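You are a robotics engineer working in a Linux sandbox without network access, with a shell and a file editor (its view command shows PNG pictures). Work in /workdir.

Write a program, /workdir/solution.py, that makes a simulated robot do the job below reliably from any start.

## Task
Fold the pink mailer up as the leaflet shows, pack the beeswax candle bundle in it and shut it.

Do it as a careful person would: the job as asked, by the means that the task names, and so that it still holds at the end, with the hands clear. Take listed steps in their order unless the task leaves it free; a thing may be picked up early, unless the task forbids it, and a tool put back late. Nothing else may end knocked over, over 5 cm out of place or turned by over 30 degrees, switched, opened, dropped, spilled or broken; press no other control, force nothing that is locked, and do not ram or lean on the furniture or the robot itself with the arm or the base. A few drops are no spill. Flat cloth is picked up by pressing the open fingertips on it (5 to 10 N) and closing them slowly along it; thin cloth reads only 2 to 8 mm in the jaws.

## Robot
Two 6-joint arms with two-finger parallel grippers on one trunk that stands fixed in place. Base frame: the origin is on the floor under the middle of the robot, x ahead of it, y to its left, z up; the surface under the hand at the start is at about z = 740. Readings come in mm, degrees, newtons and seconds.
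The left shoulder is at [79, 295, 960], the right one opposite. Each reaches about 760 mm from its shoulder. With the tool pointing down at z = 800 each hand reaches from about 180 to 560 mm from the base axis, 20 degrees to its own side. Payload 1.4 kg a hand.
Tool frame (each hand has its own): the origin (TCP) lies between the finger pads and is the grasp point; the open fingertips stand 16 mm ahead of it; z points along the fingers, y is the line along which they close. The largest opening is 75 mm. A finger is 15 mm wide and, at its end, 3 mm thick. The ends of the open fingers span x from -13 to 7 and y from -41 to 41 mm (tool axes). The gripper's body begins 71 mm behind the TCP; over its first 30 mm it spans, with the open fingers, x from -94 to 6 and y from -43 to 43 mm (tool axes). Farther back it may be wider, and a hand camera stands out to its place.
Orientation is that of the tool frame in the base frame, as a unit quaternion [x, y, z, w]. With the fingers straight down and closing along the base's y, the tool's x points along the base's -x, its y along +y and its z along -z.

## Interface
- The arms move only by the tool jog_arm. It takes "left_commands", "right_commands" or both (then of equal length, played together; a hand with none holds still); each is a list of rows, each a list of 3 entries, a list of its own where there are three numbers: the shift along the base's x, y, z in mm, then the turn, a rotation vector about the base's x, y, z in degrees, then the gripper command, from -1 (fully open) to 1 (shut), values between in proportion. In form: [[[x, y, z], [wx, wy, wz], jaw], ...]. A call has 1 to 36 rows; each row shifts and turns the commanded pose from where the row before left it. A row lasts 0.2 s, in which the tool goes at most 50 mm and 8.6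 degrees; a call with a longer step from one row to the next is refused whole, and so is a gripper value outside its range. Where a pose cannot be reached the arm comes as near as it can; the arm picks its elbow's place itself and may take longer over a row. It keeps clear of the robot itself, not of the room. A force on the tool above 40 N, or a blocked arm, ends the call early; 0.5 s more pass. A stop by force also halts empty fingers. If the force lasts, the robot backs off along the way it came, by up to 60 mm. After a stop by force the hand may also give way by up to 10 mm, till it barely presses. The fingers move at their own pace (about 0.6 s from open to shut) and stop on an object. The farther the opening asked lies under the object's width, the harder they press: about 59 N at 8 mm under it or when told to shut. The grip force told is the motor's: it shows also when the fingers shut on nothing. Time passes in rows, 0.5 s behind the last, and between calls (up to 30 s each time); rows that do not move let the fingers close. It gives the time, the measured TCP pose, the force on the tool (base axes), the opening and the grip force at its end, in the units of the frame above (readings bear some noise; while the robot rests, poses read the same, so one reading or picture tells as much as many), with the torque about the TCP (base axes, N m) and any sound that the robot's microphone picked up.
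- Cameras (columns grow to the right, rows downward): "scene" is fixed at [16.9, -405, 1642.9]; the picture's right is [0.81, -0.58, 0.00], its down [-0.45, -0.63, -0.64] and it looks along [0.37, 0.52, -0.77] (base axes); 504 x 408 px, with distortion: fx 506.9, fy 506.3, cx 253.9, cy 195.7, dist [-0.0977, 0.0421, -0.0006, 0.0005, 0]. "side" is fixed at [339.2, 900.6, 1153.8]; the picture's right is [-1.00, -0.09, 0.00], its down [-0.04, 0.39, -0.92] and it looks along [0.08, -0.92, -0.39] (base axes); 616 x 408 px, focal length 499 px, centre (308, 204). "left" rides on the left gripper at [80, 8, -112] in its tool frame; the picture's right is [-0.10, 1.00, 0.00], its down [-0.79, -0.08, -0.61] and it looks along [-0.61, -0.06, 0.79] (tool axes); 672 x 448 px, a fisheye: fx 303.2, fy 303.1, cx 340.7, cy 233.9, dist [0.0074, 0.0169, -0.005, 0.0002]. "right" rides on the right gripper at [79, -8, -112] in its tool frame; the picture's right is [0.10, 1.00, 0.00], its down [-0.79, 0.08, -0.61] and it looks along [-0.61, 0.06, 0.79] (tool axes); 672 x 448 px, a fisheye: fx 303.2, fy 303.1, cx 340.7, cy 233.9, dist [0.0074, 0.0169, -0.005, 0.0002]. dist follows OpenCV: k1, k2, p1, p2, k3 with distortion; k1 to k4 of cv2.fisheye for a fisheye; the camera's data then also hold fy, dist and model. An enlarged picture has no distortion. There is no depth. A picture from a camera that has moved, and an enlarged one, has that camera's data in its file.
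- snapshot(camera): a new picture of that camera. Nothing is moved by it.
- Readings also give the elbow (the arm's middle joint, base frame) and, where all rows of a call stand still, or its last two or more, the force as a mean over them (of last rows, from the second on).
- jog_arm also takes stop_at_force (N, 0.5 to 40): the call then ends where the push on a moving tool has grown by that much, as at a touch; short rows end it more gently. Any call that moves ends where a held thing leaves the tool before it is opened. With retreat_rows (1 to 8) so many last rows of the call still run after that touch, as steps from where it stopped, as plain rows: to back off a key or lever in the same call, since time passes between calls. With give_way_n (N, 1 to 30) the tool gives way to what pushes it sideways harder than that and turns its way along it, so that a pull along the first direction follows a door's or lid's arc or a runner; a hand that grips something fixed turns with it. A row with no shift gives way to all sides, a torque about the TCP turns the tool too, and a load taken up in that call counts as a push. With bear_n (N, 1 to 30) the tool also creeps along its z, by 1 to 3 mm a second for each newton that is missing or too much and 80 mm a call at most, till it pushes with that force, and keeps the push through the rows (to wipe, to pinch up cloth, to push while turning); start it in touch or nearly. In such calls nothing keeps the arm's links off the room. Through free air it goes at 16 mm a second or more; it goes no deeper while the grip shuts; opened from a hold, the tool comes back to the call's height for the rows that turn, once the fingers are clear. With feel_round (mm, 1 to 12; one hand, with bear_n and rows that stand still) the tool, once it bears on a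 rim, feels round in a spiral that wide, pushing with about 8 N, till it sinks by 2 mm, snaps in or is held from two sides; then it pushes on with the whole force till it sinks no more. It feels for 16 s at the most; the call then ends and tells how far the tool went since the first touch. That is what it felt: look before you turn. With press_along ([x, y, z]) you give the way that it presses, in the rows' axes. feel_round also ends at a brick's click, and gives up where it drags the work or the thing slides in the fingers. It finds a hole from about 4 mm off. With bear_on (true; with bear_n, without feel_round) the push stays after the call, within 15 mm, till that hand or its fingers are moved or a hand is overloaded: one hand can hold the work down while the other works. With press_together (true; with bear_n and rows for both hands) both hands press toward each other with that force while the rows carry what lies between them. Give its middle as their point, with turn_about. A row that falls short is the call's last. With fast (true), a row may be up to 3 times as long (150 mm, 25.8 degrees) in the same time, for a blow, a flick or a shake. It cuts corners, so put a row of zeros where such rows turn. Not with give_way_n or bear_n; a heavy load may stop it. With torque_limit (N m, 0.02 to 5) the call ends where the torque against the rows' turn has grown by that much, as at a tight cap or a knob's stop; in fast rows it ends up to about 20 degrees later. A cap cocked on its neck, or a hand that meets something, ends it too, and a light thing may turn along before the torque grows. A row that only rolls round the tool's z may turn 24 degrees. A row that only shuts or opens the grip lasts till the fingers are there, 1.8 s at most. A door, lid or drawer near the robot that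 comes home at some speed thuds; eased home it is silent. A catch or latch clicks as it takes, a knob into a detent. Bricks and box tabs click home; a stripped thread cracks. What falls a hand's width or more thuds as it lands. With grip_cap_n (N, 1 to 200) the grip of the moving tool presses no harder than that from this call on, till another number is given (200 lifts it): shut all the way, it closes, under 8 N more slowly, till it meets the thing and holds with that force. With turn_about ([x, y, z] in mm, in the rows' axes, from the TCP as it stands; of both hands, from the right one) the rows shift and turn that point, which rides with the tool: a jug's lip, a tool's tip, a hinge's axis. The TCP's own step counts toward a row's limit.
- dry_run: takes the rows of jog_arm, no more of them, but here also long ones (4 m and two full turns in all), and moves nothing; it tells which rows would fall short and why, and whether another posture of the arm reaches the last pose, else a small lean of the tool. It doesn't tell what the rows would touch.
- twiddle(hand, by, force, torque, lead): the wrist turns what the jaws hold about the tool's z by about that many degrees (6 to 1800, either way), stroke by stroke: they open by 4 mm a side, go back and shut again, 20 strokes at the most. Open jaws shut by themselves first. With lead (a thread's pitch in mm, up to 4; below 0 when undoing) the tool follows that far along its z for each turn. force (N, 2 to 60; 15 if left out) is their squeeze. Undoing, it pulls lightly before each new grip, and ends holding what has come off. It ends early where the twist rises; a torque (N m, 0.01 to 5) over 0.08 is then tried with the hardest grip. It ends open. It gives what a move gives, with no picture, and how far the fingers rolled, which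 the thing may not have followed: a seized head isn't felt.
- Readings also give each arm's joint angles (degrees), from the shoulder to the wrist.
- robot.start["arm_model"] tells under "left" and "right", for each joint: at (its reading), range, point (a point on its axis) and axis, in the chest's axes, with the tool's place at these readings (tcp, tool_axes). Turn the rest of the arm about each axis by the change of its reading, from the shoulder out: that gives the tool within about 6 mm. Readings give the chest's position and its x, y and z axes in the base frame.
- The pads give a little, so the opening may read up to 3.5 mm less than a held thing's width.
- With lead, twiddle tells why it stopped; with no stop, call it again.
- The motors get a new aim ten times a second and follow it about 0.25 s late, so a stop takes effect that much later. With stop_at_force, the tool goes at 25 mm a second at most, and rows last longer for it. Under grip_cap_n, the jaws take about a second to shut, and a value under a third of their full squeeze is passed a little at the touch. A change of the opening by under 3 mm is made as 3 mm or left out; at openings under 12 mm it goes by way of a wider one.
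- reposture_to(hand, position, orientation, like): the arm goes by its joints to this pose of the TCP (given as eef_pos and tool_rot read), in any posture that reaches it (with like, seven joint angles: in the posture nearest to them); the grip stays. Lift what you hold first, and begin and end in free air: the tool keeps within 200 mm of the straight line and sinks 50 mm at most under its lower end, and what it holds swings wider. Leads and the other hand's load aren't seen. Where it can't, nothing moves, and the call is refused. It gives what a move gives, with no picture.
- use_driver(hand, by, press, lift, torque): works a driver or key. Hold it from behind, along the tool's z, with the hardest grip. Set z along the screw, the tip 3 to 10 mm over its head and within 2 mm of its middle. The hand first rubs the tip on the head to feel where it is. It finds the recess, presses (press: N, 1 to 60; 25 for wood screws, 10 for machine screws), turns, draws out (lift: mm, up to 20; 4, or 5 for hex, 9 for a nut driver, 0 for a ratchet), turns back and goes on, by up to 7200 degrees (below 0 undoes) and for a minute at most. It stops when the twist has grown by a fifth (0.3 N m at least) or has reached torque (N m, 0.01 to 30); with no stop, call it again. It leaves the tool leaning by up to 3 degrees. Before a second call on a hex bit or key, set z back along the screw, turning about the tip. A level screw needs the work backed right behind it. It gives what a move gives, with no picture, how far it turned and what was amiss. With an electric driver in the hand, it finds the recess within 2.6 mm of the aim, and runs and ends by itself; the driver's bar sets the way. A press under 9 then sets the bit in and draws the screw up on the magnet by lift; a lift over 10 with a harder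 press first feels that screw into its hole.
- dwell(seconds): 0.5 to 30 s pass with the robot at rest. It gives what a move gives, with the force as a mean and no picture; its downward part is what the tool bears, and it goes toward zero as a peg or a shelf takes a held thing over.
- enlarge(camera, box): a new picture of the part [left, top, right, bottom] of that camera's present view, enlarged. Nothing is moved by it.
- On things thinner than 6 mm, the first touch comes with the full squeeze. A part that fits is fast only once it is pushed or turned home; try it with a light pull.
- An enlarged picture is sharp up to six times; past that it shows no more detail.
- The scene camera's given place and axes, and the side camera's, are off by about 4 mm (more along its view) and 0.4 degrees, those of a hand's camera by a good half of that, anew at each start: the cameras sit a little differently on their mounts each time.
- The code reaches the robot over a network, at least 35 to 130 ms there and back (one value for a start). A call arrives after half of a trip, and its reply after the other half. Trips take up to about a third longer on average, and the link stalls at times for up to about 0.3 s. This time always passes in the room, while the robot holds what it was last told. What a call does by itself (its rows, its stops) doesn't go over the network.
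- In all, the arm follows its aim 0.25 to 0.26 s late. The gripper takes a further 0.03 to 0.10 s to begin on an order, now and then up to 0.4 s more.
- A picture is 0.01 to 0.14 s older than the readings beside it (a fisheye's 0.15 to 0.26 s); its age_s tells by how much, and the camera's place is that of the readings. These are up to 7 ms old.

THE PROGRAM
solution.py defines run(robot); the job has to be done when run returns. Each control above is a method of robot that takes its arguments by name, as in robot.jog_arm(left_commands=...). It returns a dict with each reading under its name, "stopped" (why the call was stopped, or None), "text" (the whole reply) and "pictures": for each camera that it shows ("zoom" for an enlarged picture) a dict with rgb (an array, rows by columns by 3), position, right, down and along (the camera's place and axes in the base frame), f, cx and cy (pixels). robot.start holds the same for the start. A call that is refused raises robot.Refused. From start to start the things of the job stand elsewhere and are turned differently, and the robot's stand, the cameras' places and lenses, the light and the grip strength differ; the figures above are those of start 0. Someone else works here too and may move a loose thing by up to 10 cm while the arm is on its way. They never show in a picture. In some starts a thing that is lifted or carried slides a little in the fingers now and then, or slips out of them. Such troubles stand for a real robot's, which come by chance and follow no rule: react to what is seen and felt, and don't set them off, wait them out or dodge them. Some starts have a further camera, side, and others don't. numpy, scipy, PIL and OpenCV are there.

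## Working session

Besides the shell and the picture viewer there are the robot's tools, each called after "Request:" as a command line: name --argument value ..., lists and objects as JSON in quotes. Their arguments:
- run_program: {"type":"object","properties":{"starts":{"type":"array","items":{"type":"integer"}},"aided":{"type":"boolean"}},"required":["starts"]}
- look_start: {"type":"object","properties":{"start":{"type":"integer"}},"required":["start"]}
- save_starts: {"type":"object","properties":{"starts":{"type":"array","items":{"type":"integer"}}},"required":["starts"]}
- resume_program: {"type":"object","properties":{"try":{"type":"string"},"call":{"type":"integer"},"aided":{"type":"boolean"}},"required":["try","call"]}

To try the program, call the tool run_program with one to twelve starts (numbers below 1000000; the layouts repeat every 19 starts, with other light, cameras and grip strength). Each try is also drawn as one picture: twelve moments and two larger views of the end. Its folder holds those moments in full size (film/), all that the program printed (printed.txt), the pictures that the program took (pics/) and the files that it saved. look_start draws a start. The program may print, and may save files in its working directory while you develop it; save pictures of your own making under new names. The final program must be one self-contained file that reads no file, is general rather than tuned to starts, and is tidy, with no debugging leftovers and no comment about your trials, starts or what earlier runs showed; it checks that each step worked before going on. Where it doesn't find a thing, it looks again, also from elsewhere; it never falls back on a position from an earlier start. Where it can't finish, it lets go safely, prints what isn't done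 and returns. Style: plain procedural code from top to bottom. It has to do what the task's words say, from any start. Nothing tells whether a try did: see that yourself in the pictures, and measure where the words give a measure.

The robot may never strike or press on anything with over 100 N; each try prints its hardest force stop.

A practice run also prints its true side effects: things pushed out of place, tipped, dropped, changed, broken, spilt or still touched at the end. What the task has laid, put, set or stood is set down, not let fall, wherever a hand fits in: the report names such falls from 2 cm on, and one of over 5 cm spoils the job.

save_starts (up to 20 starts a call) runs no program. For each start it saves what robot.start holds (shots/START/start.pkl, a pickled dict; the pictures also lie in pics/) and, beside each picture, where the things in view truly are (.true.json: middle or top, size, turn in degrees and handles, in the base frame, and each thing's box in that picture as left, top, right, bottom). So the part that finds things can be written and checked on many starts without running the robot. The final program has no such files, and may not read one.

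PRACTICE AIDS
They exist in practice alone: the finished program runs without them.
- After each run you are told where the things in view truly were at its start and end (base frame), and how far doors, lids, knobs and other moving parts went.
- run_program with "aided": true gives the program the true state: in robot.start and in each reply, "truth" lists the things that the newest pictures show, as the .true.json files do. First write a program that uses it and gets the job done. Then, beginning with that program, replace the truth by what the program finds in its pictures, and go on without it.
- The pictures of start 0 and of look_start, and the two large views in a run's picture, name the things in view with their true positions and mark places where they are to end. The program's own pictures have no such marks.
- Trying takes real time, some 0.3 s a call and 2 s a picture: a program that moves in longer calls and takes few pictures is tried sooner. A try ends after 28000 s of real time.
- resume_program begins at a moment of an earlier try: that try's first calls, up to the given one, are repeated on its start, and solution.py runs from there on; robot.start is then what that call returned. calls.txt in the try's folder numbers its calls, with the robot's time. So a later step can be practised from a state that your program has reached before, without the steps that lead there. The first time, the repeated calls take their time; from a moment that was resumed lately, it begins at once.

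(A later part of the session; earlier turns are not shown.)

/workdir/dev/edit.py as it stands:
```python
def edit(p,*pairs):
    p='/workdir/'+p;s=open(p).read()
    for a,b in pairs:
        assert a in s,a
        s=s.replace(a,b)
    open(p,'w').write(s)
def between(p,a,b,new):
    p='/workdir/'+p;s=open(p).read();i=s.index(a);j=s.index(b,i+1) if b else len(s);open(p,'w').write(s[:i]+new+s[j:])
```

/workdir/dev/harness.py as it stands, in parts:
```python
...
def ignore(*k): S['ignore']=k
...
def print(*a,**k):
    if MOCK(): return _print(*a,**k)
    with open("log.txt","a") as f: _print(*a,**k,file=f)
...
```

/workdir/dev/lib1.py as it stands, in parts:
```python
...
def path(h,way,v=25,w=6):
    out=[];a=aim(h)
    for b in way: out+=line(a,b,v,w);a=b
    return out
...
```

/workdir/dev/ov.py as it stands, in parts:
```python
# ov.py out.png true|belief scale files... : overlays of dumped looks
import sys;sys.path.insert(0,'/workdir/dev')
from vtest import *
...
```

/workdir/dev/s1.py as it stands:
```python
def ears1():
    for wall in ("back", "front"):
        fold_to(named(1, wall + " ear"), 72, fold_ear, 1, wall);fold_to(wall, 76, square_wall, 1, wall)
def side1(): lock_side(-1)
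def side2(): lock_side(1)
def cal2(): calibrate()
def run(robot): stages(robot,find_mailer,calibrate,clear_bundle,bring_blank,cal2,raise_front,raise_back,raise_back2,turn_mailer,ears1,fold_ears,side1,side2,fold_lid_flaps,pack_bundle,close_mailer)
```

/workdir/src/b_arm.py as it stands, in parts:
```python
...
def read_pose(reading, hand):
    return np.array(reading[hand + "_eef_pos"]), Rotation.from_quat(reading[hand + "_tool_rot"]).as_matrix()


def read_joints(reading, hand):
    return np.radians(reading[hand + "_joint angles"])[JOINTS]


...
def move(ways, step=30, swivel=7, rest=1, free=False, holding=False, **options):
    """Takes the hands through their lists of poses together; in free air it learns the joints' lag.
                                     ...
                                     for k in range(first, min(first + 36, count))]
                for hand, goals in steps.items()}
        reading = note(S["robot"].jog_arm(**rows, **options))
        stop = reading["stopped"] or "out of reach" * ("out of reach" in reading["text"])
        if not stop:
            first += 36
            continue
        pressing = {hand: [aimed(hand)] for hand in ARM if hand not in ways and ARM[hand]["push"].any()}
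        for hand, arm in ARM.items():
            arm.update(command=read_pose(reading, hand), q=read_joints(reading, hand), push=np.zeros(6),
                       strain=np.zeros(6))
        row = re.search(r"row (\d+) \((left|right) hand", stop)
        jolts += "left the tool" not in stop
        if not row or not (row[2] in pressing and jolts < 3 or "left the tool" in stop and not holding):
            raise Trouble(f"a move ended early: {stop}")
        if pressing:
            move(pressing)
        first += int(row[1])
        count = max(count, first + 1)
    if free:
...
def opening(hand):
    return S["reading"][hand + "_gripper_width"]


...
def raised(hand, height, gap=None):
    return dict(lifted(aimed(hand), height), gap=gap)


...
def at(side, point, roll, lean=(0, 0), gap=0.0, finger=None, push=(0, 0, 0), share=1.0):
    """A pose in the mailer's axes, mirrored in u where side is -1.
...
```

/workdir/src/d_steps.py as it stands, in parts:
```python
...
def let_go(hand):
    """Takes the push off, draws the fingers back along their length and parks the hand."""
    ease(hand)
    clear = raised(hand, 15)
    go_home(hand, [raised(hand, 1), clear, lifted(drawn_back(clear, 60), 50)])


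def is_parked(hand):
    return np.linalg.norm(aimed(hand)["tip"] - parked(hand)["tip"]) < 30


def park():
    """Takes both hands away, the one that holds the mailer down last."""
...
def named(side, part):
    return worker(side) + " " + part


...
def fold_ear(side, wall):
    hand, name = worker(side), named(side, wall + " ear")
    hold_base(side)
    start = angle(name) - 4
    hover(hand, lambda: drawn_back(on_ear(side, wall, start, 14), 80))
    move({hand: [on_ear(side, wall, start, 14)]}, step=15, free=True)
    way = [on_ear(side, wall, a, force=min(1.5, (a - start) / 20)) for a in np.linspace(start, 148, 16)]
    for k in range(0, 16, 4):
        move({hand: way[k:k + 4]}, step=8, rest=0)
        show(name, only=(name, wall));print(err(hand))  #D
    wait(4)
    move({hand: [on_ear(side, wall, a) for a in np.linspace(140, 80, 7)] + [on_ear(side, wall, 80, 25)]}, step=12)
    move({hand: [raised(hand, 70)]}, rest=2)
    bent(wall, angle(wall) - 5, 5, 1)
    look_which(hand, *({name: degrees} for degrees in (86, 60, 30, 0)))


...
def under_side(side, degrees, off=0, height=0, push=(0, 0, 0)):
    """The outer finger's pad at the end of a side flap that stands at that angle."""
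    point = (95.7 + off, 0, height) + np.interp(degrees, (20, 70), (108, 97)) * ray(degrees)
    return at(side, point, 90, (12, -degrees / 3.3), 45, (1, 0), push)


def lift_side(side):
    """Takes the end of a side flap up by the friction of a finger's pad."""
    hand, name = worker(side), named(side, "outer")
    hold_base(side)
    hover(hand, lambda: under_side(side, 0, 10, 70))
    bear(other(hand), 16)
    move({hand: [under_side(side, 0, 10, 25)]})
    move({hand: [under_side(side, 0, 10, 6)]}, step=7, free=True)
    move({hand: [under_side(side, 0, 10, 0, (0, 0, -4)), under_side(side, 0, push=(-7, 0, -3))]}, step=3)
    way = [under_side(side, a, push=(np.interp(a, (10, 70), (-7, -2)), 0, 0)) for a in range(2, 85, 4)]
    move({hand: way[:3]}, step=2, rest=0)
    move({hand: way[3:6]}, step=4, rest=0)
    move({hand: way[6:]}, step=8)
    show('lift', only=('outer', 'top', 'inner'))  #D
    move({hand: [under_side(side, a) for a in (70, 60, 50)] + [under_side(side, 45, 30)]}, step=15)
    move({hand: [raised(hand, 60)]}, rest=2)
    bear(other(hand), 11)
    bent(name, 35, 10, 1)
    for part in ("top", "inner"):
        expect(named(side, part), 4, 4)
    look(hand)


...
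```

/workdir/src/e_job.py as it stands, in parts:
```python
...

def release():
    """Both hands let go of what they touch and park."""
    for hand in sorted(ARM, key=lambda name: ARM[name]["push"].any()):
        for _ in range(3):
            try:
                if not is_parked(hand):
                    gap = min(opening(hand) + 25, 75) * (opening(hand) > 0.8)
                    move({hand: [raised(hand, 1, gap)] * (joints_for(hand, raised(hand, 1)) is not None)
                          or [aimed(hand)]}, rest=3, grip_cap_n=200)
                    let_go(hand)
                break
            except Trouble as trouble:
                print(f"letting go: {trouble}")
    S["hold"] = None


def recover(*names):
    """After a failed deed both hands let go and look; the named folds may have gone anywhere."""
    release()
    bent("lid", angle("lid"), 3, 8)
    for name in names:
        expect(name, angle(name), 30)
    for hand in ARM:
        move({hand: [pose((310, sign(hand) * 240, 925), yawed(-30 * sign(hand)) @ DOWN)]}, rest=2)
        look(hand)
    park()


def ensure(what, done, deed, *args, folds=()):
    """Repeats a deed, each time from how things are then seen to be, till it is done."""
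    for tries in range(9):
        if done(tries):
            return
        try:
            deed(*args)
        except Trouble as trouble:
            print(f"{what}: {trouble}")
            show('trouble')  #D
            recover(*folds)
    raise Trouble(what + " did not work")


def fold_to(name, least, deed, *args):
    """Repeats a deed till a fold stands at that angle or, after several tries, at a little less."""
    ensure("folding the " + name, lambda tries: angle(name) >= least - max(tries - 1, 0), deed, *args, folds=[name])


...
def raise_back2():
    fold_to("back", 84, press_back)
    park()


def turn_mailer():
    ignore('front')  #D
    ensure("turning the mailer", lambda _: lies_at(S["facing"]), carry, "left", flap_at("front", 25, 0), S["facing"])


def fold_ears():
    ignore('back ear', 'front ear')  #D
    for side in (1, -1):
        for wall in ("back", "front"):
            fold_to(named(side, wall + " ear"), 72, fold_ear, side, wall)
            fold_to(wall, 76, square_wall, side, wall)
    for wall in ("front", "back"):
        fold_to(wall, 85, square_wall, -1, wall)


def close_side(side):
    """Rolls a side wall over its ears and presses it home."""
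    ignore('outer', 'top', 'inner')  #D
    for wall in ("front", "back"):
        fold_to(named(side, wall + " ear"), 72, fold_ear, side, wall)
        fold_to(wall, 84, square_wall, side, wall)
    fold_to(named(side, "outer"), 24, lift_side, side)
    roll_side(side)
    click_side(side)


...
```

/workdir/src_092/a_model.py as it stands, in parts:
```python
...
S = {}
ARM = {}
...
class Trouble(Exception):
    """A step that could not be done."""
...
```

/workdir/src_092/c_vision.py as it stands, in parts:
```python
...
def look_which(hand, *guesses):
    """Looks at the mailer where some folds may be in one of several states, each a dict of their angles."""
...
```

```bash
cd /workdir && python3 - <<'E'
import sys;sys.path.insert(0,'/workdir/dev')
from edit import *
J='src/e_job.py'
edit(J,('''    for tries in range(9):
        if done(tries):
            return
        try:''','''    tries = 0
    while not done(tries):
        tries += 1
        if tries > 9:
            raise Trouble(what + " did not work")
        try:'''),('''            recover(*folds)
    raise Trouble(what + " did not work")
''','''            recover(*folds)
'''),('''        fold_to(named(side, wall + " ear"), 72, fold_ear, side, wall)
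        fold_to(wall, 84''','''        fold_to(wall, 84'''))
edit('src/d_steps.py',('''    look_which(hand, *({name: degrees} for degrees in (86, 60, 30, 0)))
''','''    look_which(hand, *({name: degrees} for degrees in (86, 60, 30, 0)))
'''))
E
ST=2 ./mk.sh s1.py | cut -c1-600
```

```text
mock ok 749
bring_blank: l beam 28 [112 76 -0]
raise_back: l joint 6 J4[ 10 -59 139]
raise_back2: l lid 0 tip[10 60 43]@[27 67 55]; l tuck 0 tip[10 18 24]@[ 76 93 181]; l right wing 0 tip[10 45 42]@[104 82 127]; l back 0 tip[10 55 43]@[27 65 50]; l left wing 0 tip[10 21 28]@[-89 83 131]
turn_mailer: l tuck 0 tip[ 16 95 164]@[ 36 57 176]
ears1: r right back ear 0 tip[125 57 15]@[136 48 35]; r right front ear 0 tip[120 -76 13]@[141 -64 21]
fold_ears: l front 0 tip[-86 -70 38]@[-92 -68 50]; l left wing 0 tip[-110  87  93]@[-120  77 110]
side1: l tuck 0 tip[-100  -1  98]@[-73 58 197]; l left wing 6 tip[-156  -0  69]@[-130  55 142]; l left back ear 5 tip[-86 -12  9]@[-97  1 41]; l left front ear 0 tip[-83 -12 11]@[-97 -6 27]; hands 32 [364 83 747][368 -33 742]
side2: r tuck 0 tip[100 -1 98]@[ 73 54 196]; r right front ear 0 tip[ 83 -12 11]@[97 -6 27]; r right back ear 4 tip[ 86 -12  9]@[97 1 37]; r right wing 5 tip[ 96 -10 50]@[125 48 140]; hands 36 [368 33 742][364 -83 747]
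fold_lid_flaps: l lid 6 tip[-58 62 101]@[-78 69 110]; l left inner 7 tip[-33 -8  3]@[-82 -1 57]; r lid 0 tip[ 55 113 139]@[ 83 54 156]; r right wing 4 tip[ 55 113 139]@[ 86 56 155]; hands 35 [438 58 841][368 -25 742]
pack_bundle: r front 4 tip[-0 7 11]@[ 25 -55 56]
close_mailer: l left wing 3 tip[-74 60 30]@[-89 57 55]; l back 0 tip[-74 64 30]@[-85 57 48]; l left back ear 0 tip[-74 60 30]@[-92 55 35]; l left outer 0 tip[-74 60 30]@[-95 55 37]; l left top 1 tip[-74 60 30]@[-89 53 55]; l left inner 1 tip[-74 60 30]@[-88 53 53]; hands 38 [436 74 770][344 39 800]
```

```bash
cd /workdir && tail -5 runs/092_start9/log.txt | cut -c1-200; tail -4 runs/092_start9/calls.txt; awk '/== clear_bundle/{f=1} f' runs/092_start0/log.txt | cut -c1-160 | head; grep -h '^z ' runs/092_start*/log.txt | cut -c1-120
```

```text
z 1.0   !! 66.1 ['stopped in row 5 (left hand): the force on the tool passed its limit at 40 N (the readings are from after the stop); the commanded pose is now the measured one']
fetching the blank: a move ended early: stopped in row 5 (left hand): the force on the tool passed its limit at 40 N (the readings are from after the stop); the commanded pose is now the measured one
[66] trouble:  | box [-18 -14   1] 0
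TROUBLE the right hand cannot reach [ 302. -340. 1030.]
[74] end:  | box [-18 -14   2] 0
36 66.1 s jog_arm
37 67.4 s jog_arm
38 68.8 s jog_arm
39 74.2 s jog_arm
== clear_bundle call 34
w15.6,g14 e[ 0.4 0.5 -0.9] r[-0.2 -0  0.5] F[-2 -4 26] w67.0 g14 w-8.8,g0,a4
[88] pinched: fr=4 | box [-0  2  2] 0
w16.7,g14 e[-0.1 0.9 -1 ] r[-0.1 -0  0.6] F[ 2 -4 24] w67.3 g14   !! 105.1 ['stopped in row 11 (left hand): the force on the tool passed its limit at 40 N (the 
folding the front: a move ended early: stopped in row 11 (left hand): the force on the tool passed its limit at 40 N (the readings are from after the stop); the
[105] trouble: fr=19/29 | box [-0  3  1] 0
fetching the blank: the left hand cannot reach [457. 135. 876.]
[108] trouble: fr=19/29 | box [-0  3  1] 0
TROUBLE the left hand cannot reach [457. 135. 877.]
[111] end: fr=19/29 | box [-0  3  1] 0
z 1.3 1.1 0.3 e[-0.9 12.1 -1.7] r[ 2.5 0.6 -0.1] F[ 2 2 18] w0.0 g42
z 2.3 1.9 0.8 e[-4.5 -5.7 -1.2] r[-0.5 0.4 0 ] F[2 5 9] w0.0 g42
z -0.6 0.5 0.4 e[ -1.2 -14.5 -1.6] r[-2.3 0.5 -0.1] F[1 6 7] w0.0 g42
z 1.9 2.5 2.7 e[4.5 8.6 0.7] r[ 1.6 -0.6 0.8] F[-8 -3 10] w0.0 g44
z 0.4 1.1 1.1 e[-2.8 -8.9 -0.9] r[-1.6 0.1 0.5] F[2 6 9] w0.0 g33
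z 1.0   !! 66.1 ['stopped in row 5 (left hand): the force on the tool passed its limit at 40 N (the readings are from af
```

```bash
cd /workdir && python3 - <<'E'
import sys;sys.path.insert(0,'/workdir/dev')
from edit import *
J='src/e_job.py'
between(J,'def release(','def recover(','''def release():
    """Both hands let go of what they touch and park, the one that holds the mailer down last."""
    for hand in sorted(ARM, key=lambda name: ARM[name]["push"].any()):
        for _ in range(3):
            try:
                if not is_parked(hand):
                    ARM[hand]["gap"] = min(opening(hand) + 25, 75) if opening(hand) > 0.8 else 0
                    move({hand: [raised(hand, 0)]}, rest=3, grip_cap_n=200)
                    let_go(hand)
                break
            except Trouble as trouble:
                print(f"letting go: {trouble}")
    S["hold"] = None


''')
edit(J,('''def turn_mailer():
    ignore('front')  #D
''','''def turn_mailer():
    ignore('front')  #D
    move({"left": [at(1, (10, 130, 235), 0, (-5, 15)), at(1, (10, 20, 232), 0, (-5, 10))]})
'''),('''    fold_to("back", 84, press_back)
    park()
''','''    fold_to("back", 84, press_back)
    let_go("right")
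    S["hold"] = None
'''))
edit('src/d_steps.py',('(12, -degrees / 3.3)','(12, -degrees / 2.5)'),('for a in range(2, 85, 4)]','for a in range(2, 80, 4)]'))
edit('src/b_arm.py',('''        for hand, arm in ARM.items():
            arm.update(command=read_pose(reading, hand), q=read_joints(reading, hand), push=np.zeros(6),
                       strain=np.zeros(6))
''','''        for hand, arm in ARM.items():
            q = np.clip(read_joints(reading, hand), *(arm["chain"]["range"] + [0.03, -0.03]).T)
            arm.update(command=read_pose(reading, hand), q=q, push=np.zeros(6), strain=np.zeros(6))
'''))
E
(ST=9 ./mk.sh s1.py | grep -E "mock|UNREACH|turn_m|side1|Error|Trouble" | cut -c1-400); python3 dev/mock.py 14 | grep -E "mock|UNREACH|turn_m|raise_back|Error|Trouble" | cut -c1-300
```

```text
mock ok 762
side1: l left wing 7 tip[-100 -10  49]@[-131  50 137]; l left back ear 5 tip[-86 -12  9]@[-97  1 41]; l left front ear 0 tip[-83 -12 11]@[-97 -6 27]; hands 32 [364 83 747][368 -33 742]
mock ok 776
raise_back: l joint 5 J4[ 10 -58 140]
raise_back2: l lid 0 tip[10 60 43]@[27 67 55]; l tuck 1 tip[10 18 24]@[ 81 91 170]; l right wing 0 tip[10 45 42]@[104 82 127]; l back 0 tip[10 55 43]@[27 65 51]; l left wing 0 tip[10 21 28]@[-89 83 131]
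turn_mailer: l joint 6 J4[ 25 -37 192]
```

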